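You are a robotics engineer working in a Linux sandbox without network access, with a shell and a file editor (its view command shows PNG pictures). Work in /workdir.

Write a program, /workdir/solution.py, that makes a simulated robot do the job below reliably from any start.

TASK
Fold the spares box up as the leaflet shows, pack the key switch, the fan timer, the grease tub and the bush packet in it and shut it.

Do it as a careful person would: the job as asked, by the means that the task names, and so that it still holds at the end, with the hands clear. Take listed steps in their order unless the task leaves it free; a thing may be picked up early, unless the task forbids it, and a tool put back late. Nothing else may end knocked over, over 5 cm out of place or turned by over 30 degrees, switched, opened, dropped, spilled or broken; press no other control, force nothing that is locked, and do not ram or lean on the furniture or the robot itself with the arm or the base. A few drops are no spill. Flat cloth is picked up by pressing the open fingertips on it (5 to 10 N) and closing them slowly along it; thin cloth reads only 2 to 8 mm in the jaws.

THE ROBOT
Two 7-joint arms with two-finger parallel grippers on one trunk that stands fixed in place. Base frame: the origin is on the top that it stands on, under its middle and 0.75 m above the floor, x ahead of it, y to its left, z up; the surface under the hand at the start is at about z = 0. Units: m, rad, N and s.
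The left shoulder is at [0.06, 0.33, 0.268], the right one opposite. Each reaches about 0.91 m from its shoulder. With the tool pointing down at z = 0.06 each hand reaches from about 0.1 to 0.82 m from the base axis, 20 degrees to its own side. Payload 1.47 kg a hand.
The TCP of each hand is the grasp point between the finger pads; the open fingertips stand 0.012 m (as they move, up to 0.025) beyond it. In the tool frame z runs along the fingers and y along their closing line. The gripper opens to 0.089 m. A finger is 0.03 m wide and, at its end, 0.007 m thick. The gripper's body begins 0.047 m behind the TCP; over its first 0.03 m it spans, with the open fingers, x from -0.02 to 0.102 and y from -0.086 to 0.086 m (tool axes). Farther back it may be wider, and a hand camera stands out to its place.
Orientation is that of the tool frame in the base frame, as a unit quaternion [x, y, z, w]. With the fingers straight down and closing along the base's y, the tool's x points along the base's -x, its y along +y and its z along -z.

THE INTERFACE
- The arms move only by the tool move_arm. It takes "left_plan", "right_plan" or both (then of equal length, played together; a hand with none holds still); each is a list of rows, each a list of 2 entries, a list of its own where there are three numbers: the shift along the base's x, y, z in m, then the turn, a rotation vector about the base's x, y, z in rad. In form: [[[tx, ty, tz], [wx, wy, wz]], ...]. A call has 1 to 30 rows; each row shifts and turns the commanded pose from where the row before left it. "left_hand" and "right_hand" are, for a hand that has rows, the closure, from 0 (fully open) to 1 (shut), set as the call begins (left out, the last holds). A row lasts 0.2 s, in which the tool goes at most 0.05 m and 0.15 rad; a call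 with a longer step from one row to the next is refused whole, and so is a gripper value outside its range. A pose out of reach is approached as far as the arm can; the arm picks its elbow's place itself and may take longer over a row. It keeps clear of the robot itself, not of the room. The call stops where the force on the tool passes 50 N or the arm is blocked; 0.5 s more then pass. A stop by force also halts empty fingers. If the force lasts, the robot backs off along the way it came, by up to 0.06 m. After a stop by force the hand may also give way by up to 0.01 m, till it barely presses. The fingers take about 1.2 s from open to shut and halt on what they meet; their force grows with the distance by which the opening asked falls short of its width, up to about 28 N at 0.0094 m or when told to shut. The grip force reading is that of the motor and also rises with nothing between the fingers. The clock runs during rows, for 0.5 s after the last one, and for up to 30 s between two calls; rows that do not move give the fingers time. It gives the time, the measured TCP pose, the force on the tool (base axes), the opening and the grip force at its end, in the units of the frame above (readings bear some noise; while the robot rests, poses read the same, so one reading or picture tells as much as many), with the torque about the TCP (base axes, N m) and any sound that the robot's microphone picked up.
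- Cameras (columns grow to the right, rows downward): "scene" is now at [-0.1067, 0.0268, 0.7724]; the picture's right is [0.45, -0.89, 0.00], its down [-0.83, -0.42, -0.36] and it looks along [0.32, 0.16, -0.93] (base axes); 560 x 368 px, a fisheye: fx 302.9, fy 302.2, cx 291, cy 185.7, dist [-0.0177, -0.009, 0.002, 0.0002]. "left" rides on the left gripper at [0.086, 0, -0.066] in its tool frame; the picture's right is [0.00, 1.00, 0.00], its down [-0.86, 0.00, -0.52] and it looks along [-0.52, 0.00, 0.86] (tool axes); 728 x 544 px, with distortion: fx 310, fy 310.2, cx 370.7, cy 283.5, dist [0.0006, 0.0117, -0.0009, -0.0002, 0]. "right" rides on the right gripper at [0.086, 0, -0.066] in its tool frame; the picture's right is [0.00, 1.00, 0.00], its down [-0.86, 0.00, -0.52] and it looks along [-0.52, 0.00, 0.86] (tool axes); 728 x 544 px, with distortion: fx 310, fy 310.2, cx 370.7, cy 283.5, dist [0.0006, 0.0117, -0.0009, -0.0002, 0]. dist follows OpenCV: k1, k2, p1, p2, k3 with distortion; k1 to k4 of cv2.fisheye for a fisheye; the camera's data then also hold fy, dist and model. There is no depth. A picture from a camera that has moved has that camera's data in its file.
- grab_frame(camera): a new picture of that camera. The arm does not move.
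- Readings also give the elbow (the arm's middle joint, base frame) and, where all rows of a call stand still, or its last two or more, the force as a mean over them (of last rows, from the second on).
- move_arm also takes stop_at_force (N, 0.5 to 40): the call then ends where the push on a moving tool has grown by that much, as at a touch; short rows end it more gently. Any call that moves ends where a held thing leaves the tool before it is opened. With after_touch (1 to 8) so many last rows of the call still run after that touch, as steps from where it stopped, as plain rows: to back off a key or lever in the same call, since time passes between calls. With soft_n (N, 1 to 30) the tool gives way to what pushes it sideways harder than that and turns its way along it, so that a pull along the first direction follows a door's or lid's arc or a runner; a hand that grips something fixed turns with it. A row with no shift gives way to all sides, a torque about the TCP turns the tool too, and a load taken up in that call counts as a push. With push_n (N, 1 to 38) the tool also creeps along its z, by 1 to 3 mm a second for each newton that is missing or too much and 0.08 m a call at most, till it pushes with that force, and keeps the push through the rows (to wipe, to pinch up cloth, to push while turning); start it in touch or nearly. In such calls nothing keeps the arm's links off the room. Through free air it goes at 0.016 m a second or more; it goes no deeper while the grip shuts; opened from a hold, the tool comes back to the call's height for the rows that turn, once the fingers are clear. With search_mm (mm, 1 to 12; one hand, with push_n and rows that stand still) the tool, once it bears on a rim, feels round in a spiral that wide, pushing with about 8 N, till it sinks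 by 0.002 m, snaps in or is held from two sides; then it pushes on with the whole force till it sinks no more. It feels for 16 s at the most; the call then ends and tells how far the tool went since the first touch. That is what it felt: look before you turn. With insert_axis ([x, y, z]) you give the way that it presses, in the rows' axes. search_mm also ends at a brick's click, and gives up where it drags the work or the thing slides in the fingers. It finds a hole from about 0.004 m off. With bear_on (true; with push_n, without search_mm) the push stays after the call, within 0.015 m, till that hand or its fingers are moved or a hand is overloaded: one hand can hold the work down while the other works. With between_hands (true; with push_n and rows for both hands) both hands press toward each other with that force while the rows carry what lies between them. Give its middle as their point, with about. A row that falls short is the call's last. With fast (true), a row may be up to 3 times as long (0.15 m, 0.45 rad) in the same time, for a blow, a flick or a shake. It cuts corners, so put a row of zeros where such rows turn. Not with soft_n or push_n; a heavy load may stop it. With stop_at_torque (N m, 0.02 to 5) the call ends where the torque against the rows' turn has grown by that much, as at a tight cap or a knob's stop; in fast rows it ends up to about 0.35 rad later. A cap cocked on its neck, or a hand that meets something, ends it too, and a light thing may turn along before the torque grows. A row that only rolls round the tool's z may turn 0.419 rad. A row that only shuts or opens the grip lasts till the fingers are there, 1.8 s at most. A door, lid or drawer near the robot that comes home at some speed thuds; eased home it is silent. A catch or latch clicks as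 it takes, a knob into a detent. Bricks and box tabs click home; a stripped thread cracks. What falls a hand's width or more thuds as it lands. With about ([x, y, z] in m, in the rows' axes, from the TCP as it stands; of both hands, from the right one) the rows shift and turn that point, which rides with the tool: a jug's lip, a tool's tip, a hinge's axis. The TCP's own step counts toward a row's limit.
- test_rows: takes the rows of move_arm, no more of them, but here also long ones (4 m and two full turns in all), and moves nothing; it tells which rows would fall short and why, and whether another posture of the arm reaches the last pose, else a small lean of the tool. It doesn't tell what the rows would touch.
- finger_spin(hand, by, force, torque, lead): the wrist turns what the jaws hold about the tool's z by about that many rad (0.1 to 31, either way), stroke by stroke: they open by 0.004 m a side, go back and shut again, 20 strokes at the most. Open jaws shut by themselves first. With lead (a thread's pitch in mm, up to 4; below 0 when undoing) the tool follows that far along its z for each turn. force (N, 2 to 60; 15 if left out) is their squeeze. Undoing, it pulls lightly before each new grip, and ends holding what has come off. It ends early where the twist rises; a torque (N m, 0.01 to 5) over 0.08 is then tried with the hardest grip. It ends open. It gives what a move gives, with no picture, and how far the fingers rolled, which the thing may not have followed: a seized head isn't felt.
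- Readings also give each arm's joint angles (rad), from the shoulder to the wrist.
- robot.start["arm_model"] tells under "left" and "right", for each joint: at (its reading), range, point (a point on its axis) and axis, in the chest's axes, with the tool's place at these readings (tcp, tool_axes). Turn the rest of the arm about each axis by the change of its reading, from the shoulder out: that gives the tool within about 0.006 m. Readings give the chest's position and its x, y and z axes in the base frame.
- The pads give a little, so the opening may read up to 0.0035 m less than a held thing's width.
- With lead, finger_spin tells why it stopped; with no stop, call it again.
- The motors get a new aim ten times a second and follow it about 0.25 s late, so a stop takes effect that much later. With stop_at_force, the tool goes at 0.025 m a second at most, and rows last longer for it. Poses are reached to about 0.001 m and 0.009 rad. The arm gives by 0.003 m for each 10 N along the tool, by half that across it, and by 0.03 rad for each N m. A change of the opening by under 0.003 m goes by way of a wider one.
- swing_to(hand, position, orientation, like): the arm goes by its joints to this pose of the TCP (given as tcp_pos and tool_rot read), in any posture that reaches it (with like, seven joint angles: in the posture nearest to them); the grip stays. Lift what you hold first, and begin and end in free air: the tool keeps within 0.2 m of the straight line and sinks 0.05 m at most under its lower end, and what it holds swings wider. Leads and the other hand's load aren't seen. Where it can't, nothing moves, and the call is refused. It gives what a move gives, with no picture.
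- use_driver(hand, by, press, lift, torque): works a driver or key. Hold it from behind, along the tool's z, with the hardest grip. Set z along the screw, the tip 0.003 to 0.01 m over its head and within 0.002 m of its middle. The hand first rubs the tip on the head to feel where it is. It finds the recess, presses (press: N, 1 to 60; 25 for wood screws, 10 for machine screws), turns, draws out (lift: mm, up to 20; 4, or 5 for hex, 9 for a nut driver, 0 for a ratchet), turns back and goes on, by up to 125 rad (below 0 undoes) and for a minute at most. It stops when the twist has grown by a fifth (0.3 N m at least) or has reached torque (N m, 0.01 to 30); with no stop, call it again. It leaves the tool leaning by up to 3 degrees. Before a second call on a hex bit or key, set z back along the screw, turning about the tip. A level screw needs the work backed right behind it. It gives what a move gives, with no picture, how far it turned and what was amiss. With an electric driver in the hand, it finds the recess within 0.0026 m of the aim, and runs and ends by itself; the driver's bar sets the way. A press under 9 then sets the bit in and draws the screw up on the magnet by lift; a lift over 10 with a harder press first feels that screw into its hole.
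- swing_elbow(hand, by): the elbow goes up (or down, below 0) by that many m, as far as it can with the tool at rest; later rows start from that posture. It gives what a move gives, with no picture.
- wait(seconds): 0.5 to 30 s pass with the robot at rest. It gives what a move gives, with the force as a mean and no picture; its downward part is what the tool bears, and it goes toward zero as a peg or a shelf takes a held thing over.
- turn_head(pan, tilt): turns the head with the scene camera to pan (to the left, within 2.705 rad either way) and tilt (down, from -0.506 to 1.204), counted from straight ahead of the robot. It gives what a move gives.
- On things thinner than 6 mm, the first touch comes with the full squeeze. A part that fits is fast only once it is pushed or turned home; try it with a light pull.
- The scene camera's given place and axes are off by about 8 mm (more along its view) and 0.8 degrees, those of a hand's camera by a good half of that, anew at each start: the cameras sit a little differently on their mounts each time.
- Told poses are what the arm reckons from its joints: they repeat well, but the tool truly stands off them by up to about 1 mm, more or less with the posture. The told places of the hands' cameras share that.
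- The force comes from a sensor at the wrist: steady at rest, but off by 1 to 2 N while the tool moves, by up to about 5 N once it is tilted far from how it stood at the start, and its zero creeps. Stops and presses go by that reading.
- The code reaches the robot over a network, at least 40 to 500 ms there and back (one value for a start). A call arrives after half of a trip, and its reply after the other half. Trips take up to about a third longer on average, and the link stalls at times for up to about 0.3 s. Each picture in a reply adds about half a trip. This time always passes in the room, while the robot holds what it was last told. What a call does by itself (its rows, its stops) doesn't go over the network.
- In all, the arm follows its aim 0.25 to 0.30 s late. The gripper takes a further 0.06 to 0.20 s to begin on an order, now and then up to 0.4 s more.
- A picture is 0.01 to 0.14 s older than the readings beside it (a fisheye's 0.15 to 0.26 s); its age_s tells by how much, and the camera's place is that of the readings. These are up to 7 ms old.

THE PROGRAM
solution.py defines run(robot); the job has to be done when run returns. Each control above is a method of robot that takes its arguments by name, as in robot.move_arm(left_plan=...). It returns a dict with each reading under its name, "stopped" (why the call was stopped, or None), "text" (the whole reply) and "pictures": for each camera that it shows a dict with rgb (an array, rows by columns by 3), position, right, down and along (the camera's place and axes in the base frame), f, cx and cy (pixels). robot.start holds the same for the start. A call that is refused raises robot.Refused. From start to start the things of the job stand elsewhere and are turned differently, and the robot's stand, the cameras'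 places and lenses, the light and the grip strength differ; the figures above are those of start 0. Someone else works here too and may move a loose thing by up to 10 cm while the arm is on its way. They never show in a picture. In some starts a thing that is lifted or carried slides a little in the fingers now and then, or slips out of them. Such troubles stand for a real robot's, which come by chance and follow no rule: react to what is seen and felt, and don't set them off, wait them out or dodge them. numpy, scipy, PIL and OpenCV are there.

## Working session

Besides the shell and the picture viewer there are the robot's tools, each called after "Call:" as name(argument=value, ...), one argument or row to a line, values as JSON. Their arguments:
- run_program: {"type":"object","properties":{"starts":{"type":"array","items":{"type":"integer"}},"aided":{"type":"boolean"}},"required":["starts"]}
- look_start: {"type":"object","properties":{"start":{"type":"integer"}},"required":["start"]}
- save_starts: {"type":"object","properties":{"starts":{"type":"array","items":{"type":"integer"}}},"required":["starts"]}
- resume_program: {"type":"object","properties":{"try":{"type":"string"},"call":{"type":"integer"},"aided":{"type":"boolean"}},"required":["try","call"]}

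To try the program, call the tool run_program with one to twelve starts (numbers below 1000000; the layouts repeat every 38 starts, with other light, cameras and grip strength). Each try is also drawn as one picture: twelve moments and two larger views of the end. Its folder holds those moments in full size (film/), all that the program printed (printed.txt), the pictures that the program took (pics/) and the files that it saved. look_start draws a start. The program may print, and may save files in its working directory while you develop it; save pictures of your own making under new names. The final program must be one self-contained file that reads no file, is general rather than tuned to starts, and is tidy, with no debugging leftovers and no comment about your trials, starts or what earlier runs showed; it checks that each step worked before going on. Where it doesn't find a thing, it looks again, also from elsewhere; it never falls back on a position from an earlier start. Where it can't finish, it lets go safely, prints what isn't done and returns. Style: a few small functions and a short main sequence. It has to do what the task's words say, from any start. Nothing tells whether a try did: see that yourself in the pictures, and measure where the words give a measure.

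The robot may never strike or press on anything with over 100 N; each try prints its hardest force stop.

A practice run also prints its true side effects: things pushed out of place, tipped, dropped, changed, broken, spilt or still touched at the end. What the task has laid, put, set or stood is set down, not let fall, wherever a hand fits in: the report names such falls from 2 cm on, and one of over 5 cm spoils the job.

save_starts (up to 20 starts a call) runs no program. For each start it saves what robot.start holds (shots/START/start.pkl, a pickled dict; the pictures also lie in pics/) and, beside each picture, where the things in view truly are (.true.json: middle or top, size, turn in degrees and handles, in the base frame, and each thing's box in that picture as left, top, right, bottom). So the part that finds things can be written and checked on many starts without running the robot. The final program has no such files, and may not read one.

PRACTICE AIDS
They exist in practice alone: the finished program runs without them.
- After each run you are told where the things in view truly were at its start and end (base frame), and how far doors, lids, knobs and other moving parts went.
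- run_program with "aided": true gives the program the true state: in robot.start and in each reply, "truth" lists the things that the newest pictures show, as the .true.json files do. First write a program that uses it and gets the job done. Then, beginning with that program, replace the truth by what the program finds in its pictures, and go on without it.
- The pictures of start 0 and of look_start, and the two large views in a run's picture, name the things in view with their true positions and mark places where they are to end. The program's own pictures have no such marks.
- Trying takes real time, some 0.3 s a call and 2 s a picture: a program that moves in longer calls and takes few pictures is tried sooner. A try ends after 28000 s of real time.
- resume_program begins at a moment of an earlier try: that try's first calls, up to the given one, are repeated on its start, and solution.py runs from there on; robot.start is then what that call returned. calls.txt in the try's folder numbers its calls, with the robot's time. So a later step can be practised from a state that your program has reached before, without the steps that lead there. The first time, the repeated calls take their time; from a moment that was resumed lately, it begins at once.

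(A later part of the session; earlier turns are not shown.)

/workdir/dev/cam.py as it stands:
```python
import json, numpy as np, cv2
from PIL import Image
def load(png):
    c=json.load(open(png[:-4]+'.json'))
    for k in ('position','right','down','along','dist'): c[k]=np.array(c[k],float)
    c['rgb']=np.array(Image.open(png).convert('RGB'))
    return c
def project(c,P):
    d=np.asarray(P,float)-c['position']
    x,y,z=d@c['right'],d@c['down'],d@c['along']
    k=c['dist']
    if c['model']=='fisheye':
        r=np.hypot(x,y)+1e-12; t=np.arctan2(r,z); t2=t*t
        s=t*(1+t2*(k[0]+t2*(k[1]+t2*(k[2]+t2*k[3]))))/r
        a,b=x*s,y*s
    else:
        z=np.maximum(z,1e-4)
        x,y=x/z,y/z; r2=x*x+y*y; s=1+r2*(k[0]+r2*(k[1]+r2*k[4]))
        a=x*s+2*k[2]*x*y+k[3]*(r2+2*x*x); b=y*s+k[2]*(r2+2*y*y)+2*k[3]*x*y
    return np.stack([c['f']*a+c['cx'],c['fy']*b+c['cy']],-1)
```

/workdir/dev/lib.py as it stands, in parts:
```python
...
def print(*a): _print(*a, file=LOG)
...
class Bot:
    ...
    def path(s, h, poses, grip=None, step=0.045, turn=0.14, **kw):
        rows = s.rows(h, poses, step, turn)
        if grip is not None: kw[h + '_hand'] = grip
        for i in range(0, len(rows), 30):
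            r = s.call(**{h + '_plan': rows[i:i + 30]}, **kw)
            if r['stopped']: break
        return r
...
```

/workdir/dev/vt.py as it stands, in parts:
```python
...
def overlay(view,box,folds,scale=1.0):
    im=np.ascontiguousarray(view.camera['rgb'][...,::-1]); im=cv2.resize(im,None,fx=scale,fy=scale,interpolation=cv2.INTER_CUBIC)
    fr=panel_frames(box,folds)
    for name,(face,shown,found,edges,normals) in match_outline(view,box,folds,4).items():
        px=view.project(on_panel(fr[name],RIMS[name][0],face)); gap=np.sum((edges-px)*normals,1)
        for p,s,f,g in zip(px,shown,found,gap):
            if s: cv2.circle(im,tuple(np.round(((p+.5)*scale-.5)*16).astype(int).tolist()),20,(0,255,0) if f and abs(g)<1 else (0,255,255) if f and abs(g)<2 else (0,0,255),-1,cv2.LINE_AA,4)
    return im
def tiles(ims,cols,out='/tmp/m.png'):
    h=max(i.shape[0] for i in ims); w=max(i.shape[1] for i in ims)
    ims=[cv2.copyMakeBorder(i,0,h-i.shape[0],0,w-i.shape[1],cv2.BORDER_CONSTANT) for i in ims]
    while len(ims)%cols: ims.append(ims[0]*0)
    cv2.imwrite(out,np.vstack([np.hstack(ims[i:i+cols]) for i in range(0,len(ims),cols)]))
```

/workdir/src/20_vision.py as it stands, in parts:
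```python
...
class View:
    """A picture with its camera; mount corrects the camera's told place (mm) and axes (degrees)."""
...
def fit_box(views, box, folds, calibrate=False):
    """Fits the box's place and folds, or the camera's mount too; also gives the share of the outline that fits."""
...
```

```bash
cd /workdir && cat src/30_ops.py
```

```text
ANGLES = range(1, 100, 8)
FRONT_STATES = [dict.fromkeys(('front wall', 'wall top', 'inner wall'), angle) for angle in ANGLES]
LID_STATES = [{'back wall': wall, 'lid': lid} for wall in ANGLES for lid in ANGLES]
SPOTS = np.array(across([(45, 138), (100, 95), (103, 35), (103, -30), (100, -88), (88, -195), (35, -255),
                         (40, -150), (40, -60), (40, 60)]))


def distance(points, point):
    return np.linalg.norm(points - point, axis=-1)


def from_arm(hand, tip, points):
    """How far points are from the line between an arm's base and its fingertips."""
    arm, away = tip - BASES[hand], points - BASES[hand]
    share = np.clip(np.sum(arm * away, -1) / np.sum(arm * arm, -1), 0, 1)
    return distance(away, share[..., None] * arm)


def best_spots(path):
    """Two spots on the blank, far apart, that the hands can follow along the most of the path, and how far."""
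    tips = spread_out(SPOTS, path)
    left, right = tips[:, :, None], tips[:, None]
    fine = (left[..., 1] - right[..., 1] > 70)
    for hand, own, other in ((LEFT, left, right), (RIGHT, right, left)):
        fine &= (np.abs(distance(own, BASES[hand]) - 400) < 192) & (own[..., 0] > 70)
        fine &= (distance(own, 0) > 125) & (from_arm(hand, own, other) > 175)
    counts = np.logical_and.accumulate(fine).sum(0)
    merit = (counts + 1) * np.interp(distance(SPOTS[:, None], SPOTS), (175, 200, 260, 400), (0, 0.6, 1, 1.02))
    i, j = np.unravel_index(merit.argmax(), merit.shape)
    return {LEFT: SPOTS[i], RIGHT: SPOTS[j]}, counts[i, j]


def over_spots(spots, box, z):
    return {hand: np.array([*place(box, spot, z, 0)[:3], 75 if hand == LEFT else -75, 0, 0])
            for hand, spot in spots.items()}


def slide(arms, spots, path):
    """Presses both hands' fingertips on the flat blank and slides it along the path."""
    arms.travel(over_spots(spots, path[0], CARD + 4))
    arms.play({hand: [arms.aim[hand]] * 5 for hand in spots}, push_n=6)
    z = {hand: arms.aim[hand][2] for hand in spots}
    log('press', z[LEFT], z[RIGHT], arms.force(LEFT), arms.force(RIGHT))
    arms.play({hand: [over_spots(spots, box, z[hand])[hand] for box in path] for hand in spots}, step=4, push_n=6)
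    log('slid', arms.force(LEFT), arms.force(RIGHT))
    arms.travel({hand: arms.raised(hand, 200) for hand in spots})


def near(box, goal, mm, degrees):
    return distance(box[:2], goal[:2]) < mm and abs(box[2] - goal[2]) < degrees


def bring_blank(bench):
    """Slides the blank to where there is room to fold it, with its lid to the right."""
    goal = best_place(bench.room, FLAT_ROOM, (305, 0))
    for _ in range(16):
        bench.box[2] = (bench.box[2] + 180) % 360 - 180
        if near(bench.box, goal, 8, 3):
            return
        path = slide_path(bench.room, bench.box, goal)
        spots, count = best_spots(path)
        log('slide', goal, *spots.values(), count, path[count - 1], clearance(bench.room, BLANK, path).min())
        if count < 2:
            break
        bench.arms.hover(over_spots(spots, path[0], 200))
        seen = bench.glance()
        if seen and near(bench.box, path[0], 25, 6):
            path += np.linspace(bench.box - path[0], 0, len(path))
            slide(bench.arms, spots, path[:count])
            bench.box = path[count - 1]
            seen = bench.glance()
        if not seen:
            bench.survey()
    raise Unfinished('the blank could not be slid to a free place')


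def prepare(bench):
    bench.survey()
    for _ in range(3):
        bring_blank(bench)
        if bench.calibrate(RIGHT) and bench.calibrate(LEFT):
            bring_blank(bench)
            return bench.look()
        bench.survey()
    raise Unfinished('the blank cannot be made out')


def hold(bench, hand, ready, spot, azimuth, lean=(0, 0), force=34, z=CARD):
    """Pins the box down with the shut fingers of one hand, with the other one at its ready pose."""
    lean = bench.leaning(hand, [spot], lean)
    pin = bench.pose(spot, z + 2.5 + np.hypot(*lean) / 6, azimuth, lean)
    bench.arms.travel({hand: pin, OTHER[hand]: ready}, width=0)
    bench.arms.bear(hand, force)


def crease(bench, hand, pin, name, along, azimuth, preload, angle, length=None):
    """Lifts a flap by its edge with the side of the shut fingers, folds it over to the angle and holds it there."""
    arms, (_, outward, root, outline) = bench.arms, PANELS[name]
    length = length or max(outline @ unit(outward)) - root
    out, hinge = unit(outward), np.abs(unit(outward + 90))
    lean = bench.leaning(hand, [along * hinge + (root + r) * out for r in (-10, 20, length + 20)], toward=hinge)

    def at(r, z):
        return bench.pose(along * hinge + (r + HALF_FINGER) * out, z, azimuth, lean)

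    def reach(pose):
        return turned(pose[:2] - bench.box[:2], -bench.box[2]) @ out - HALF_FINGER

    def behind(a):
        c, s = unit(a)
        return at(root + (length - 9) * c + 1.5 * s, table + 1 + (length - 9) * s - 1.5 * c)

    edge = root + length
    hold(bench, OTHER[hand], at(edge + 9, 7), *pin)
    if not arms.touch(hand, at(edge + 9, -4), step=2):
        return
    table = arms.pose(hand)[2]
    if bench.folds.get(name, 0) < 55:
        arms.move(hand, at(edge + 9, table + 0.3), at(edge - 1, table + 0.3), step=3)
        arms.press(hand, [*(preload * unit(outward + bench.box[2])), 2], rounds=5)
        root += np.clip(reach(arms.pose(hand)) - edge, -2.5, 2.5)
        arm, low = max(reach(arms.aim[hand]) - root, length - 13), arms.aim[hand][2]
        log('edge', table, reach(arms.pose(hand)) - edge, arms.force(hand), length - arm, low, arms.pose(hand)[2], lean)
        arms.move(hand, *[at(root + r, low + z) for r, z in arm * unit(np.arange(3, 65, 3)).T], step=6)
        log('lifted', arms.force(hand))
    else:
        arms.move(hand, at(edge + 9, table + 5), at(root + length * 0.6, table + 15), step=10)
    arms.move(hand, *[behind(a) for a in np.arange(72, angle, 8)], behind(angle), step=10)
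    if angle > 100:
        asked = angle
        for _ in range(4):
            held = np.degrees(np.arctan2(arms.pose(hand)[2] - table - 1, reach(arms.pose(hand)) - root)) + 2.5
            asked += np.clip(angle - held, -6, 6)
            arms.move(hand, *[behind(asked)] * 5)
        log('held', held, asked, arms.force(hand))
        arms.move(hand, *[behind(a) for a in np.linspace(angle, 90, 5)], at(root + length / 2, length), step=12)


def fold_side(bench, name, effort):
    own, s = (RIGHT, 1) if bench.box[1] < 40 else (LEFT, -1)
    if name == 'far side':
        crease(bench, OTHER[own], [(-45, -45 * s), -45 * s], name, 45 * s, -180 * s, 11 + effort, 151 + effort)
    else:
        crease(bench, own, [(35, 50 * s), 70 * s, (15, 3 * s)], name, 40 * s, 180 * s, 11 + effort, 151 + effort)
    bench.folds.update({name.replace('side', ear): -9 for ear in ('front ear', 'back ear')})


def pinch(arms, goals, hand, width=40):
    """Takes the hands to their goals and shuts one of them on card; gives the thickness that it holds."""
    arms.travel(goals, z=80, width={other: width * (other == hand) for other in goals})
    arms.move(hand, *[goals[hand]] * 5, width=0)
    log('pinch', arms.width(hand), arms.force(hand))
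    return arms.width(hand)


def let_go(arms, hand, width=40):
    arms.move(hand, *[arms.aim[hand]] * 4, width=width)


def fold_ear(bench, name, effort):
    """Sweeps an ear in, well past square, while the other hand holds its side upright."""
    arms, sx, sy = bench.arms, 1 if 'far' in name else -1, 1 if 'front' in name else -1
    hand, azimuth = LEFT if sy > 0 else RIGHT, 70 * sy

    def spot(a, gap=0.0):
        along, normal = unit(a)[::-1] * [-sx, sy], unit(a) * [sx, sy]
        bulk = np.abs(turned(normal, -azimuth)) @ [HALF_FINGER, 6]
        return np.array([86.5 * sx, 68 * sy]) + 34 * along + (bulk + 1.5 + gap) * normal

    cramped = distance(bench.pose((86.5 * sx, -35 * sy), 0, 0)[:2], BASES[OTHER[hand]]) < 270
    held = (86.5 * sx, -sy * (20 if cramped else 35))
    slant = bench.leaning(OTHER[hand], [held], (0, 0 if cramped else -20 * sy), toward=(0, 1))
    grip = bench.pose(held, 18, -90 * sy, slant)
    spots = [spot(-22, 8), *map(spot, np.linspace(-10, 140 + 2 * effort, 14))]
    lean = bench.leaning(hand, spots, slant + (0, sy * (19 if cramped else 25)))
    poses = [bench.pose(xy - 12 * np.tan(np.radians(lean)), 23, azimuth, lean) for xy in spots]
    if pinch(arms, {OTHER[hand]: grip, hand: poses[0]}, OTHER[hand]) > 0.8:
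        arms.move(hand, *poses, *poses[-1:] * 14, step=10)
        log('ear', arms.force(hand), lean, cramped)
        arms.move(hand, *poses[-1:-5:-1], step=10)
    let_go(arms, OTHER[hand])


def roll_front(bench, name, effort):
    """Raises the front wall, rolls the inner wall over the ears, pinches it home and presses its tabs in."""
    arms = bench.arms

    def at(y, z, azimuth=0):
        return bench.pose((0, y), z, azimuth)

    pin = [(0, -56), 0, (0, -22), 28]
    if bench.folds.get('wall top', 0) < 25:
        crease(bench, LEFT, pin, 'front wall', 0, 90, 8 + effort, 90, length=94.5)
    else:
        hold(bench, RIGHT, at(185, 110, 90), *pin)
        arms.move(LEFT, at(185, 15, 90), at(92, 25, 90), at(90, 84, 90), step=8)
    arms.move(LEFT, *[at(y, z, 90) for y, z in ((88, 84), (72, 82), (59, 73), (45, 62), (47, 55))], step=6)
    log('rolled', arms.force(LEFT))
    arms.touch(LEFT, at(52, 42, 90), force=7)
    log('topped', arms.force(LEFT), arms.pose(LEFT)[2])
    arms.move(LEFT, at(45, 49, 90), at(36, 49), step=6)
    for inner, z, width in ((36, 49, 14), (36, 49, 30), (35, 49, 45), (35, 49, 58), (35, 41, 58), (35, 38, 44),
                            (38, 32, 38), (43, 24, 33), (48, 18, 28)):
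        arms.move(LEFT, *[at(inner + width / 2, z - shortening(width))] * 2, width=width, step=6)
        log('jaws', inner, z, arms.force(LEFT))
    arms.move(LEFT, at(61, 12), at(60, 6), step=4)
    for width in (0, 0, 0, 5, 8.5, 12, 36):
        arms.move(LEFT, *[at(68, 6)] * 3, width=width)
        log('pinch', width, arms.width(LEFT), arms.force(LEFT))
    arms.lift(LEFT)
    arms.travel({LEFT: at(66, 56, 90)}, width=0)
    arms.touch(LEFT, at(66, 25, 90), force=25)
    log('seated', arms.force(LEFT), arms.pose(LEFT)[2])
    bench.folds.update({part: 90 for part in PANELS if 'front ear' in part or part in ('wall top', 'inner wall')})
    bench.folds.update({'far side': 89, 'near side': 89})


def make_room(bench, points, wish):
    """Draws the box by its front wall to a place with room for these points of its frame."""
    arms, goal = bench.arms, best_place(bench.room, points, wish)
    for _ in range(3):
        if near(bench.box, goal, 12, 6):
            return
        log('carry', goal, clearance(bench.room, points, goal))
        grip, end = bench.pose((0, 68), 20, 0), place(goal, (0, 68), 20, 0)
        if 6 < pinch(arms, {RIGHT: bench.pose((0, -200), HIGH, -90), LEFT: grip}, LEFT) < 14:
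            arms.move(LEFT, end, step=15, turn=4)
            bench.box = goal
        let_go(arms, LEFT)
        bench.look()


def fold_wing(bench, name, effort):
    if name == 'far wing':
        make_room(bench, FAR_WING_ROOM, (305, 110))
        crease(bench, LEFT, [(-30, -220), -45, (0, -18)], name, -165, -180, 11 + effort, 155 + effort)
    else:
        make_room(bench, NEAR_WING_ROOM, (350, 110))
        crease(bench, RIGHT, [(35, -150), 70, (15, 3)], name, -165, 180, 11 + effort, 155 + effort)


def fold_tuck(bench, name, effort):
    make_room(bench, NEAR_WING_ROOM, (350, 110))
    crease(bench, RIGHT, [(20, -170), 0, (0, 25)], name, -25, -90, 13 + effort, 140 + effort)


def on_lid(wall, lid, r, off):
    """The y and z of a point r along the lid and off its middle plane, with the two folds at these angles."""
    frame = panel_frames([0, 0, 0], {'back wall': wall, 'lid': lid})['lid']
    return on_panel(frame, (0, -117 - r), off)[1:]


def lift_lid(bench, name, effort):
    """Pulls the lid up by its tuck, so that it stays high enough for a finger to get under it."""
    arms, wall, lid = bench.arms, bench.folds.get('back wall', 0), bench.folds.get('lid', 0)

    def grip(a):
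        y, z = on_lid(wall + a, lid, 134, 17)
        return bench.pose((-20, y), z, 0, (0, wall + lid + 0.7 * a - 10))

    top = 60 + 2 * effort - wall - lid
    hold(bench, LEFT, grip(0) + [0, 0, 70, 0, 0, 0], (0, 30), 0, (0, 24), force=25)
    arms.travel({RIGHT: grip(0)}, width=40)
    arms.move(RIGHT, *[grip(0)] * 4, width=0)
    log('tuck pinch', arms.width(RIGHT))
    arms.move(RIGHT, *map(grip, np.linspace(0, top, 13)), *[grip(top)] * 15, step=12)
    log('lid up', arms.force(RIGHT))
    arms.move(RIGHT, *map(grip, np.linspace(top, top - 28, 7)), step=12)
    arms.move(RIGHT, *[arms.aim[RIGHT]] * 3, width=40)
    arms.move(RIGHT, arms.aim[RIGHT] + [*(50 * attitude(arms.aim[RIGHT]).apply([0, 0, -1])), 0, 0, 0])
    arms.lift(RIGHT, 170)
    bench.folds['lid'] = 15


def behind_lid(bench, wall, lid, r, lean, gap=0.0):
    """The right hand's pose with the fingertips' front corner on the lid's outer face."""
    y, z = on_lid(wall, lid, r, -CARD / 2 - gap) + HALF_FINGER * unit(lean) * [-1, 1]
    return bench.pose((-10, y), z, -90, (0, lean))


def push_upright(bench, *pin):
    """Gets the right fingers under the lid and pushes until the back wall stands."""
    arms, wall, lid = bench.arms, bench.folds['back wall'], bench.folds['lid']
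    ready = behind_lid(bench, wall, lid, 131, -40, 12) + [*turned((0, -45), bench.box[2]), 0, 0, 0, 0]
    hold(bench, LEFT, np.array([*ready[:2], HIGH, *ready[3:]]), *pin)
    arms.move(RIGHT, ready)
    arms.move(RIGHT, behind_lid(bench, wall, lid, 115, -40, 12), step=10)
    log('under', arms.force(RIGHT), arms.pose(RIGHT))
    arms.move(RIGHT, *[behind_lid(bench, a, lid, 115, -40, 12) for a in np.arange(wall, 62 - 0.75 * lid, 6)],
              behind_lid(bench, 50, 20, 90, -40), behind_lid(bench, 58, 15, 50, -38), step=10)
    log('behind', arms.force(RIGHT))
    arms.move(RIGHT, behind_lid(bench, 75, 15, 50, -30), behind_lid(bench, 90, 22, 50, -20), step=8)
    log('upright', arms.force(RIGHT)); snap(arms, LEFT)


def raise_back(bench, name, effort):
    arms = bench.arms
    push_upright(bench, (0, 20), 0, (0, 22), 25)
    arms.move(RIGHT, *[arms.aim[RIGHT]] * 15, behind_lid(bench, 65, 15, 50, -35), behind_lid(bench, 40, 10, 60, -40),
              behind_lid(bench, 25, 5, 170, -30), step=12)
    arms.lift(RIGHT, HIGH)


def shut_lid(bench, name, effort):
    """Lowers the lid with one hand while the other steadies the box and then guides the tuck in."""
    arms = bench.arms

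    def lower(*angles):
        arms.move(RIGHT, *[behind_lid(bench, 90, a, 50, -15) for a in angles], step=5)
        log('lower', angles[-1], arms.force(RIGHT), arms.force(LEFT)); snap(arms, LEFT)

    def guide(y, z):
        return bench.pose((30, y + HALF_FINGER), z, 90, (5, 5))

    push_upright(bench, (30, 79), 90, (5, 12), 14, 49)
    lower(35, 48, 58)
    arms.move(LEFT, arms.raised(LEFT, 55), guide(80, 54), step=5)
    lower(64)
    arms.move(LEFT, guide(60.5, 53), step=4)
    lower(72, 80)
    arms.move(LEFT, guide(110, 80))
    arms.touch(RIGHT, behind_lid(bench, 90, 105, 50, -15), force=12)
    log('pressed', arms.force(RIGHT), arms.pose(RIGHT)[2])
    arms.move(RIGHT, *[arms.aim[RIGHT]] * 10, arms.raised(RIGHT, 70), step=4)
    bench.folds['back wall'] = 88


def fold(bench, name, action, rest, least, trials=None):
    """Does one fold, measures how it rests, and does it again, harder, while it falls short."""
    trials = trials or [{name: angle} for angle in ANGLES]
    for effort in range(4):
        mark(bench, name)
        action(bench, name, effort)
        bench.folds[name] = rest
        bench.look(trials)
        if sum(bench.folds[part] for part in trials[0]) >= least:
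            return
    raise Unfinished(f'the {name} could not be folded')
```

```bash
cd /workdir && cat /tmp/t1.py; cat dev/vt.py; cat dev/dry.py; ls runs/040_start22/pics | tail -8; tail -30 runs/040_start22/log.txt
```

```text
import sys; sys.path.insert(0,'/workdir/dev')
from vt import *
fs=sorted(glob.glob('runs/040_start22/pics/*.png'))[-2:]
views=[View(load(f),np.array(m)) for f,m in zip(fs,([-0.8,0.1,-5.6,.37,-.11,-.05],[-5.3,-0.2,-13.7,-.07,-.1,.04]))]
F={'far side':89,'near side':89,'far front ear':90,'near front ear':90,'far back ear':81,'near back ear':80,'front wall':90,'wall top':90,'inner wall':90}
b,f,q=fit_box(views,np.array([281,-160,3.]),F); print(fs,b,q,f)
tiles([overlay(v,b,f) for v in views],2)
"""offline helpers for the vision code"""
import sys, json, glob, time, numpy as np, cv2
sys.path.insert(0,'/workdir/dev')
from cam import load
NS={'log':lambda *a:None}
exec(''.join(open(f).read() for f in sorted(glob.glob('/workdir/src/[0-8]*.py'))),NS); globals().update(NS)
np.set_printoptions(precision=1,suppress=True,linewidth=200)
def overlay(view,box,folds,scale=1.0):
    im=np.ascontiguousarray(view.camera['rgb'][...,::-1]); im=cv2.resize(im,None,fx=scale,fy=scale,interpolation=cv2.INTER_CUBIC)
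    fr=panel_frames(box,folds)
    for name,(face,shown,found,edges,normals) in match_outline(view,box,folds,4).items():
        px=view.project(on_panel(fr[name],RIMS[name][0],face)); gap=np.sum((edges-px)*normals,1)
        for p,s,f,g in zip(px,shown,found,gap):
            if s: cv2.circle(im,tuple(np.round(((p+.5)*scale-.5)*16).astype(int).tolist()),20,(0,255,0) if f and abs(g)<1 else (0,255,255) if f and abs(g)<2 else (0,0,255),-1,cv2.LINE_AA,4)
    return im
def tiles(ims,cols,out='/tmp/m.png'):
    h=max(i.shape[0] for i in ims); w=max(i.shape[1] for i in ims)
    ims=[cv2.copyMakeBorder(i,0,h-i.shape[0],0,w-i.shape[1],cv2.BORDER_CONSTANT) for i in ims]
    while len(ims)%cols: ims.append(ims[0]*0)
    cv2.imwrite(out,np.vstack([np.hstack(ims[i:i+cols]) for i in range(0,len(ims),cols)]))
"""Plays solution.py on a robot without physics or vision and reports the least kinematic margins per call."""
import sys, pickle, glob, numpy as np, os, traceback
sys.path.insert(0,'/workdir/dev'); import kin
from scipy.spatial.transform import Rotation as Rot
from layouts import things
from cam import load
LIM=dict(arms=18,hands=0,ownL=20,ownR=20,pole=5,j4L=-3,j4R=-3,j7L=3,j7R=3)
class Fake:
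    class Refused(Exception): pass
    def __init__(s,n):
        s.start=pickle.load(open(f'/workdir/shots/{n}/start.pkl','rb')); s.T=things(n); s.st=dict(s.start); s.n=0; s.start['truth']=list(s.T.values()); s.seen=set()
    def pose(s,h): return np.array(s.st[h+'_tcp_pos']),Rot.from_quat(s.st[h+'_tool_rot']).as_matrix()
    def move_arm(s,**kw):
        s.n+=1; n=len(kw.get('left_plan') or kw.get('right_plan')); assert n<=30; w={}
        stop='stop_at_force' in kw; s.st['clock']+=0.6+0.2*n
        for i in range(n):
            for h in ('left','right'):
                if h+'_plan' in kw:
                    d,r=map(np.array,kw[h+'_plan'][i]); p,R=s.pose(h); roll=np.linalg.norm(np.cross(r,R[:,2]))<0.01 and np.linalg.norm(d)<1e-4
                    assert np.linalg.norm(d)<=0.05 and np.linalg.norm(r)<=(0.419 if roll else 0.15),(d,r)
                    if stop: d=d*0.45
                    s.st[h+'_tcp_pos']=list(p+d); s.st[h+'_tool_rot']=list((Rot.from_rotvec(r)*Rot.from_matrix(R)).as_quat())
                    if h+'_hand' in kw: s.st[h+'_width']=max(0.089*(1-kw[h+'_hand']),0.009)
            if (i%2==0 or i==n-1) and s.n>1:
                m=kin.check(s.pose('left'),s.pose('right'),s.st['left_width'],s.st['right_width'])
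                for k,v in m.items(): w[k]=min(w.get(k,1e9),v)
        bad={k:round(v) for k,v in w.items() if v<LIM[k]}
        where=[f.name+':'+str(f.lineno) for f in traceback.extract_stack() if f.filename.endswith('solution.py') and f.name not in ('run','fold','fold_box','f','play','move','travel','hover','touch')]
        if bad and (where[0],*bad) not in s.seen: s.seen.add((where[0],*bad)); print('  ',s.step,bad,*[np.round(s.pose(h)[0]*1e3) for h in ('left','right')],where[:2])
        return dict(s.st,stopped='touch' if stop else None,text='',truth=[])
    def wait(s,**k): s.n+=1; return dict(s.st,text='')
    turn_head=wait
    def grab_frame(s,camera): return dict(s.st,text='')
    def swing_to(s,hand,position,orientation,like):
        s.st[hand+'_tcp_pos']=position; s.st[hand+'_tool_rot']=orientation; s.st[hand+'_joint angles']=like; s.st['clock']+=1.5; return dict(s.st,text='')
if __name__=='__main__':
    os.chdir('/tmp'); sys.path.insert(0,'/workdir'); import solution as S
    S.Arms.force=lambda s,h: np.array([0,0,7.]); S.Bench.view=lambda s,c: None; S.Bench.update=lambda s,v,r=None,calibrate=0: True; S.fit_box=lambda v,b,f,calibrate: (b,f,1)
    class V: mount=np.zeros(6); camera={'model':'x'}
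    S.Bench.view=lambda s,c: V
    for n in map(int,sys.argv[1:]):
        f=Fake(n); f.step='start'; S.mark=lambda b,name: (setattr(f,'step',name),f.places.append(tuple(b.box.round().astype(int).tolist())) if tuple(b.box.round()) not in f.places else 0); f.places=[]
        run=glob.glob('/workdir/runs/037_*'); d=[r for r in run if int(r.split('start')[1])%38==n]
        files=[x for x in sorted(glob.glob(d[0]+'/pics/*.png')) if '/000' not in x and 'scene' not in x] if d else [f'/workdir/shots/{n}/pics/000_{c}.png' for c in ('scene','left','right')]
        S.TRUTH.clear(); S.Spy(f); views=[S.View(load(x),np.zeros(6)) for x in files]; S.search_box=lambda v,fo: S.true_box()
        if not hasattr(S,"fr"): S.fr=S.free_room; S.st=S.search_tray
        S.search_tray=lambda v: None; S.free_room=lambda v,b,fo,t: S.fr(views,b,fo,S.st(views))
        print('layout',n); S.run(f); print('   calls',f.n,'clock',round(f.st['clock']),f.places)
338_left.json
338_left.png
339_right.json
339_right.png
376_left.json
376_left.png
377_right.json
377_right.png
[291] seated [0.2 0.  1.9] 48.7
[295] scan ['front wall', 'wall top', 'inner wall'] 492 542
[295]   fit q=59 [ 280.8 -159.3    2.9] err [-0.2  0.7 -0.1] FS=88/90 NS=89/89 FFE=90/90 NFE=90/90 FBE=82/81 NBE=81/80 FW=87/89 WT=68/89 IW=2/90
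[295] scan ['front wall', 'wall top', 'inner wall'] 509 546
[295]   fit q=59 [ 280.8 -159.3    2.9] err [-0.2  0.7 -0.1] FS=88/90 NS=89/89 FFE=90/90 NFE=90/90 FBE=82/81 NBE=81/80 FW=88/89 WT=67/89 IW=2/90
[295] == front wall t=576
[301] pressed [-8.9 -3.1 38.4] [ 285.  -215.     2.9    2.8    0.8  -22.2]
[302] bear [-4.1  1.  26. ] [ 285.1 -215.     3.2    2.9    0.6  -22.2]
[305] rolled [ 0.7 -0.1  0.1]
[306] topped [0.6 0.5 1.2] 48.7
[308] jaws 36 49 [ 0.6 -0.1 -0.1]
[309] jaws 36 49 [ 0.7 -0.2  0.1]
[310] jaws 35 49 [ 0.8 -0.2  0.5]
[311] jaws 35 41 [0.5 0.3 0.1]
[312] jaws 38 32 [0.4 0.  0.3]
[313] jaws 43 24 [ 0.7 -0.4  0.4]
[314] jaws 48 18 [ 0.6 -0.3  0.2]
[316] pinch 0 9.2 [ 2.4 -4.4  0.2]
[317] pinch 0 9.2 [ 1.8 -4.5  0.3]
[318] pinch 0 9.2 [ 1.6 -3.   1. ]
[319] pinch 5 9.2 [ 1.  -3.9  0.2]
[320] pinch 8.5 9.7 [ 1.  -1.9  0. ]
[321] pinch 12 12.4 [ 0.9 -0.7 -0.1]
[322] pinch 36 36.3 [0.6 0.  0.3]
[326] seated [0.3 0.1 2.1] 48.5
[331] scan ['front wall', 'wall top', 'inner wall'] 499 551
[331]   fit q=60 [ 280.2 -159.     3. ] err [-0.8  1.  -0. ] FS=88/90 NS=88/89 FFE=90/90 NFE=90/90 FBE=82/81 NBE=81/80 FW=87/89 WT=67/89 IW=2/90
[331] scan ['front wall', 'wall top', 'inner wall'] 513 548
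[331]   fit q=62 [ 280.2 -159.     3. ] err [-0.8  1.  -0. ] FS=89/90 NS=88/89 FFE=90/90 NFE=90/90 FBE=82/81 NBE=81/80 FW=88/89 WT=67/89 IW=2/90
[331] NOT DONE the front wall could not be folded
```

View /workdir/runs/040_start22/pics/376_left.png

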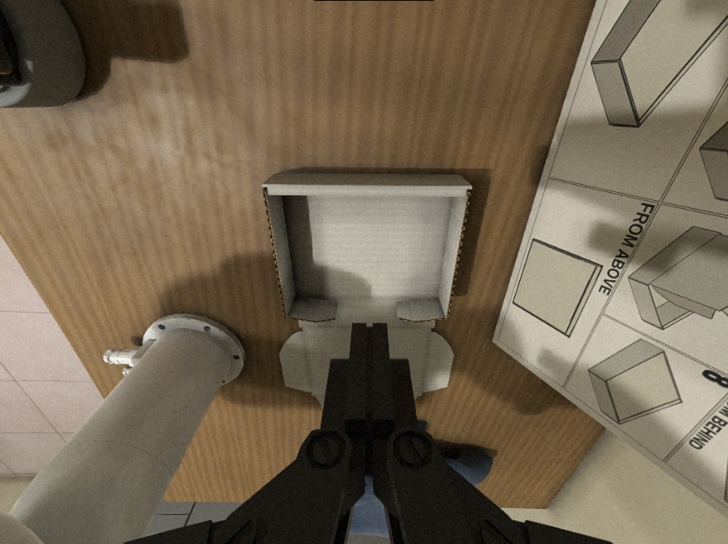

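```bash
cd /workdir && cat > /tmp/t1.py <<'E'
import sys; sys.path.insert(0,'/workdir/dev')
from vt import *
fs=sorted(glob.glob('runs/040_start22/pics/*.png'))[-2:]
views=[View(load(f),np.array(m)) for f,m in zip(fs,([-0.8,0.1,-5.6,.37,-.11,-.05],[-5.3,-0.2,-13.7,-.07,-.1,.04]))]
F={'far side':89,'near side':89,'far front ear':90,'near front ear':90,'far back ear':81,'near back ear':80,'front wall':90,'wall top':90,'inner wall':90}
b,f,q=fit_box(views,np.array([281,-160,3.]),F); print(fs,b,q,f)
v=views[0]
g=lambda a: cv2.cvtColor(np.uint8(np.clip(a,0,1)*255),cv2.COLOR_GRAY2BGR)
crop=lambda im,s=1: im[int(150*s):int(420*s),int(240*s):int(500*s)]
z=lambda im: cv2.resize(crop(im),None,fx=2.5,fy=2.5)
tiles([crop(overlay(v,b,f,2.5),2.5),z(g(v.white)),z(g(v.colour)),cv2.resize(overlay(views[1],b,f,1.3)[:675,150:800],None,fx=1,fy=1)],2)
for p in ((370,260),(310,355),(430,355),(370,178),(370,190),(260,350),(470,350),(370,150)):
    print(p,v.rgb[p[1],p[0]],v.tint[p[1],p[0]].round(2).tolist())
E
python3 /tmp/t1.py
```

```text
['runs/040_start22/pics/376_left.png', 'runs/040_start22/pics/377_right.png'] [ 281.  -158.9    2.8] 0.5974643423137876 {'far side': np.float64(88.78147852223915), 'near side': np.float64(87.39962848170937), 'far front ear': np.float64(90.0086735776668), 'near front ear': np.float64(89.99819005058849), 'far back ear': np.float64(81.1396129330929), 'near back ear': np.float64(79.95798353702553), 'front wall': np.float64(88.69568838847346), 'wall top': np.float64(90.06239378926082), 'inner wall': np.float64(90.0)}
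(370, 260) [184.5 178.8 166.7] [-0.07000000029802322, -0.03999999910593033]
(310, 355) [93.1 87.  71.6] [0.07000000029802322, 0.03999999910593033]
(430, 355) [94.4 87.5 70.9] [0.09000000357627869, 0.05000000074505806]
(370, 178) [79.2 68.2 52.3] [0.20000000298023224, 0.019999999552965164]
(370, 190) [175.3 173.6 155.9] [-0.05999999865889549, 0.019999999552965164]
(260, 350) [52.1 39.1 21.6] [0.5400000214576721, 0.15000000596046448]
(470, 350) [78.5 59.9 36.6] [0.49000000953674316, 0.10999999940395355]
(370, 150) [113.2  89.7  63.7] [0.3499999940395355, 0.019999999552965164]
```

View /tmp/m.png

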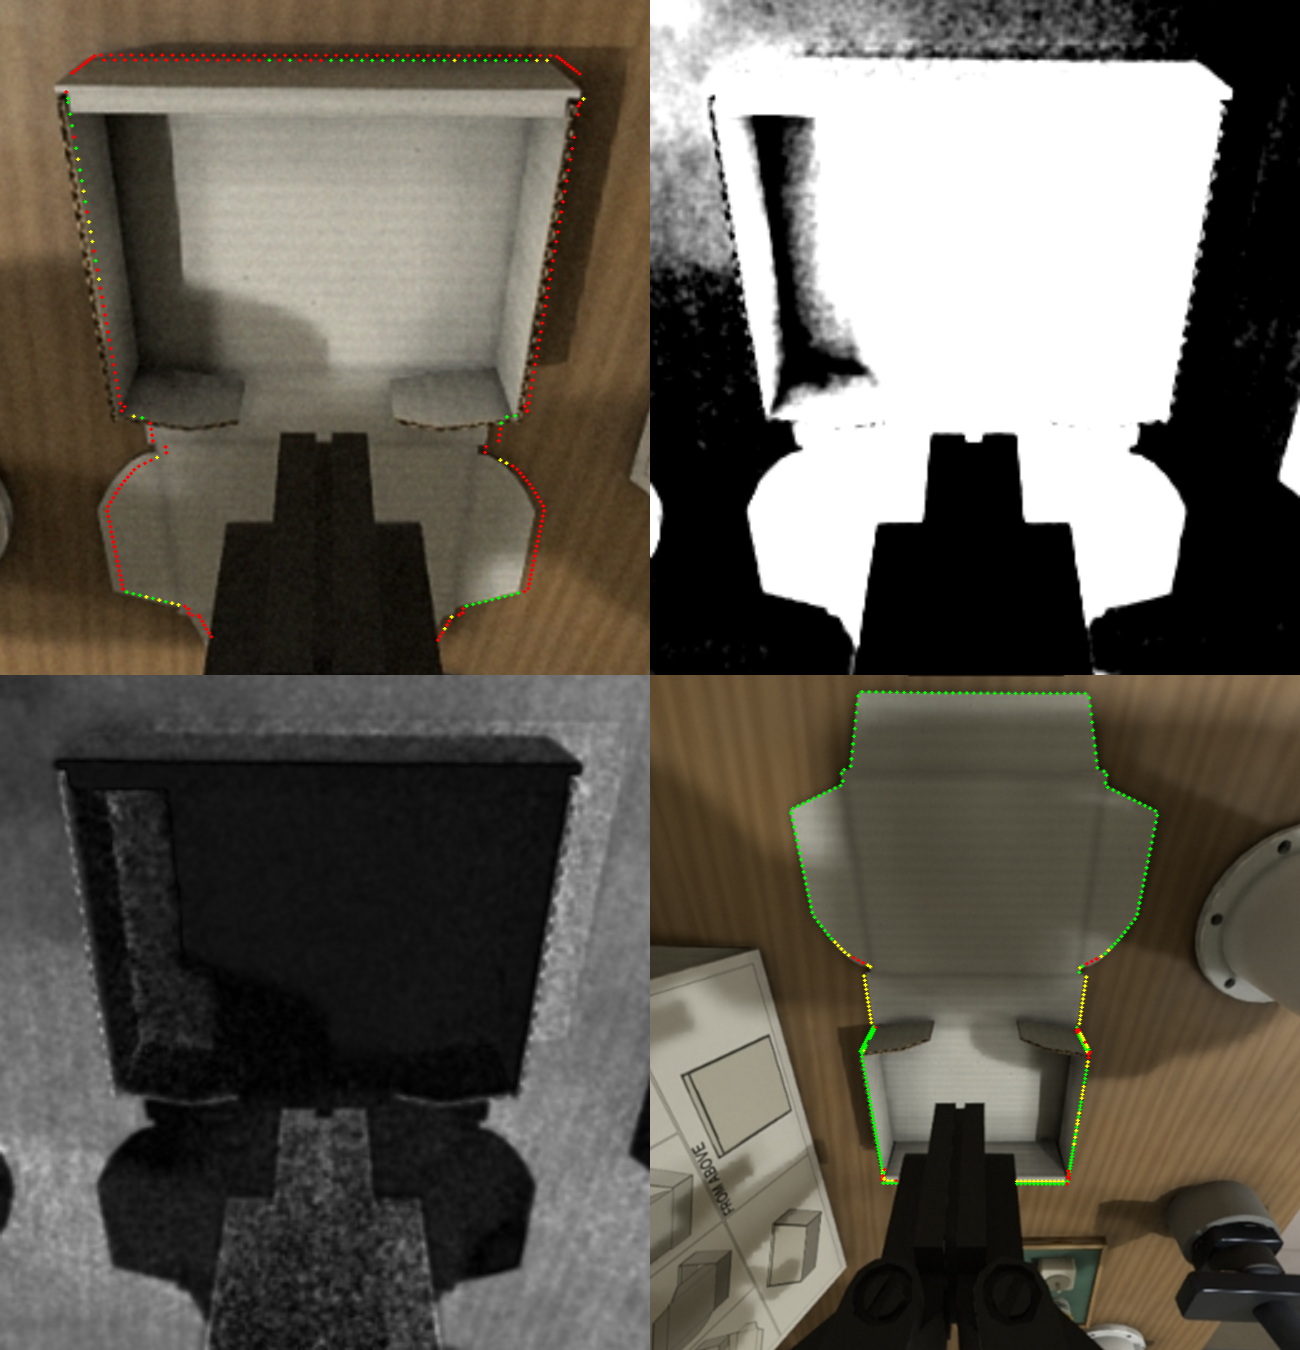

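```bash
cd /workdir && grep -h -E "calibrate|fit q" runs/040_start22/log.txt | head -40; python3 - <<'E'
import pickle,zlib,base64,numpy as np
s=pickle.loads(zlib.decompress(base64.b64decode(open('/workdir/runs/040_start22/state_295.txt').read())))
print(s['mounts'],s['folds'])
E
grep -h calibrate runs/0{39,40}_*/log.txt
```

```text
[21]   fit q=84 [ 236.3 -145.4  -65.5] err [ 8.3 -5.4  0.5]
[29]   fit q=12 [ 263.3 -156.3    0.9] err [21.3  2.7 28.9]
[29]   fit q=91 [ 251.2 -163.4  -28.2] err [ 9.2 -4.4 -0.2]
[32]   fit q=86 [ 249.6 -164.9  -28.2] err [ 7.6 -5.9 -0.2]
[40]   fit q=85 [ 263.9 -164.7   -8.5] err [ 8.9 -5.7  0.5]
[43]   fit q=93 [ 262.6 -166.3   -8.4] err [ 7.6 -7.3  0.6]
[51]   fit q=97 [ 262.9 -160.3   -2.8] err [ 7.9 -6.3  0.2]
[63] calibrate right [ -5.3  -0.2 -13.7  -0.7  -1.    0.4] [ 254.4 -152.1   -2.7] [ 255. -154.   -3.] 96.8
[74] calibrate left [-0.8  0.1 -5.6  3.7 -1.1 -0.5] [ 251.8 -154.    -3.2] [ 255. -154.   -3.] 94.5
[78]   fit q=97 [ 254.5 -154.7   -2.7] err [-0.5 -0.7  0.3]
[86]   fit q=100 [ 262.1 -154.7   -1.3] err [ 0.1 -0.7  0.7]
[90]   fit q=72 [ 261.3 -153.3   -1.1] err [-0.7  0.7  0.9]
[90]   fit q=72 [ 261.3 -153.3   -1.1] err [-0.7  0.7  0.9]
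[113]   fit q=75 [ 258.9 -152.8   -0.2] err [-1.1  1.2  0.8] FS=86/86 FFE=-14/-14 FBE=-15/-14
[113]   fit q=75 [ 258.9 -152.8   -0.2] err [-1.1  1.2  0.8] FS=86/86 FFE=-14/-14 FBE=-15/-14
[135]   fit q=65 [ 260.3 -154.7    0.8] err [-1.7  0.3  0.8] FS=86/86 NS=37/9 FFE=-14/-14 NFE=-10/0 FBE=-15/-14 NBE=-10
[135]   fit q=66 [ 260.3 -154.7    0.8] err [-1.7  0.3  0.8] FS=86/86 NS=37/9 FFE=-14/-14 NFE=-10/0 FBE=-15/-14 NBE=-10
[157]   fit q=60 [ 279.7 -158.3   -1.1] err [-1.3  0.7 -0.1] FS=88/86 NS=30 FFE=1/-14 NFE=-9/0 FBE=1/-14 NBE=-10
[157]   fit q=73 [ 279.7 -158.3   -1. ] err [-1.3  0.7 -0. ] FS=86/86 NS=26 FFE=-14/-14 NFE=-8/0 FBE=-15/-14 NBE=-7
[179]   fit q=70 [ 283.  -159.8    0.7] err [-1.   1.2  0.7] FS=86/86 NS=83/83 FFE=-14/-14 NFE=-7/-6 FBE=-15/-14 NBE=-4/-6
[179]   fit q=69 [ 283.  -159.8    0.7] err [-1.   1.2  0.7] FS=86/86 NS=83/83 FFE=-14/-14 NFE=-7/-6 FBE=-15/-14 NBE=-4/-6
[190]   fit q=73 [ 284.1 -157.     0.5] err [-0.9  1.   0.5] FS=86/85 NS=80/82 FFE=-14/-14 NFE=-6/-6 FBE=-15/-14 NBE=81/80
[190]   fit q=72 [ 284.1 -157.     0.5] err [-0.9  1.   0.5] FS=86/85 NS=80/82 FFE=-14/-14 NFE=-5/-6 FBE=-15/-14 NBE=81/80
[200]   fit q=74 [ 284.9 -155.3    1.4] err [-1.1  0.7  0.4] FS=84/84 NS=80/82 FFE=-14/-13 NFE=-5/-6 FBE=81/82 NBE=80/80
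[200]   fit q=73 [ 284.9 -155.3    1.4] err [-1.1  0.7  0.4] FS=84/84 NS=80/82 FFE=-14/-13 NFE=-5/-6 FBE=81/82 NBE=80/80
[210]   fit q=68 [ 283.6 -158.2    1.3] err [-1.4  0.8  0.3] FS=86/84 NS=80/82 FFE=81/83 NFE=-5/-6 FBE=81/81 NBE=81/80
[210]   fit q=69 [ 283.6 -158.2    1.3] err [-1.4  0.8  0.3] FS=85/84 NS=80/82 FFE=81/83 NFE=-5/-6 FBE=81/81 NBE=81/80
[221]   fit q=66 [ 282.3 -160.7    2.8] err [-0.7  0.3  0.8] FS=85/84 NS=80/82 FFE=81/83 NFE=81/80 FBE=81/81 NBE=80/80
[221]   fit q=66 [ 282.4 -160.7    2.8] err [-0.6  0.3  0.8] FS=86/84 NS=80/82 FFE=81/83 NFE=81/80 FBE=81/81 NBE=80/80
[260]   fit q=61 [ 281.2 -159.7    2.9] err [-0.8  0.3 -0.1] FS=88/90 NS=88/89 FFE=90/90 NFE=90/90 FBE=82/81 NBE=81/80 FW=88/89 WT=67/88 IW=2/90
[260]   fit q=62 [ 281.3 -159.7    2.9] err [-0.7  0.3 -0.1] FS=88/90 NS=88/89 FFE=90/90 NFE=90/90 FBE=82/81 NBE=81/80 FW=87/89 WT=68/88 IW=2/90
[295]   fit q=59 [ 280.8 -159.3    2.9] err [-0.2  0.7 -0.1] FS=88/90 NS=89/89 FFE=90/90 NFE=90/90 FBE=82/81 NBE=81/80 FW=87/89 WT=68/89 IW=2/90
[295]   fit q=59 [ 280.8 -159.3    2.9] err [-0.2  0.7 -0.1] FS=88/90 NS=89/89 FFE=90/90 NFE=90/90 FBE=82/81 NBE=81/80 FW=88/89 WT=67/89 IW=2/90
[331]   fit q=60 [ 280.2 -159.     3. ] err [-0.8  1.  -0. ] FS=88/90 NS=88/89 FFE=90/90 NFE=90/90 FBE=82/81 NBE=81/80 FW=87/89 WT=67/89 IW=2/90
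[331]   fit q=62 [ 280.2 -159.     3. ] err [-0.8  1.  -0. ] FS=89/90 NS=88/89 FFE=90/90 NFE=90/90 FBE=82/81 NBE=81/80 FW=88/89 WT=67/89 IW=2/90
{'left': array([-0.81807392,  0.14266645, -5.55855524,  0.36940009, -0.10721688,
       -0.05066565]), 'right': array([ -5.32943117,  -0.16993181, -13.67625347,  -0.07200064,
        -0.10191519,   0.03838135]), 'scene': array([0., 0., 0., 0., 0., 0.])} {'far front ear': 90, 'far back ear': np.float64(81.40184275584625), 'far side': 89, 'near front ear': 90, 'near back ear': np.float64(81.24564398986386), 'near side': 89, 'wall top': np.float64(66.83806415004834), 'inner wall': np.float64(1.832487915972356), 'front wall': np.float64(87.80175596548615)}
[62] calibrate right [-2.   2.1 -3.7 -0.  -1.6 -0.6] [ 303.5 -168.1   -2.2] [ 303. -168.   -2.] 96.8
[74] calibrate left [-8.8  2.8 -2.6 -4.8 -2.1  0.3] [ 301.7 -168.6   -2.3] [ 303. -168.   -2.] 96.7
[45] calibrate right [-2.6  2.  -3.7 -0.3 -0.8 -0.1] [ 291.4 -184.    -0.8] [ 291. -184.    0.] 96.9
[56] calibrate left [-8.3  2.9 -2.5 -4.5 -2.5 -0. ] [ 289.5 -184.5   -0.8] [ 291. -184.    0.] 95.7
[63] calibrate right [ -5.3  -0.2 -13.7  -0.7  -1.    0.4] [ 254.4 -152.1   -2.7] [ 255. -154.   -3.] 96.8
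[74] calibrate left [-0.8  0.1 -5.6  3.7 -1.1 -0.5] [ 251.8 -154.    -3.2] [ 255. -154.   -3.] 94.5
[99] calibrate right [-2.3 -0.9 -2.3 -1.7 -2.8 -1.2] [298.2 185.2   1.1] [297. 186.   1.] 96.9
[112] calibrate left [ 3.3  3.9 -5.8 -2.7 -2.2 -2. ] [298.9 185.3   0.9] [297. 186.   1.] 96.0
[87] calibrate right [ 1.6  8.4 -2.8  0.9  2.1  1. ] [ 283.2 -193.6  -11.7] [ 283. -192.  -12.] 96.1
[99] calibrate left [ 6.1  2.4  5.3  0.3  0.8 -0.6] [ 283.7 -191.2  -11.8] [ 283. -192.  -12.] 94.9
```

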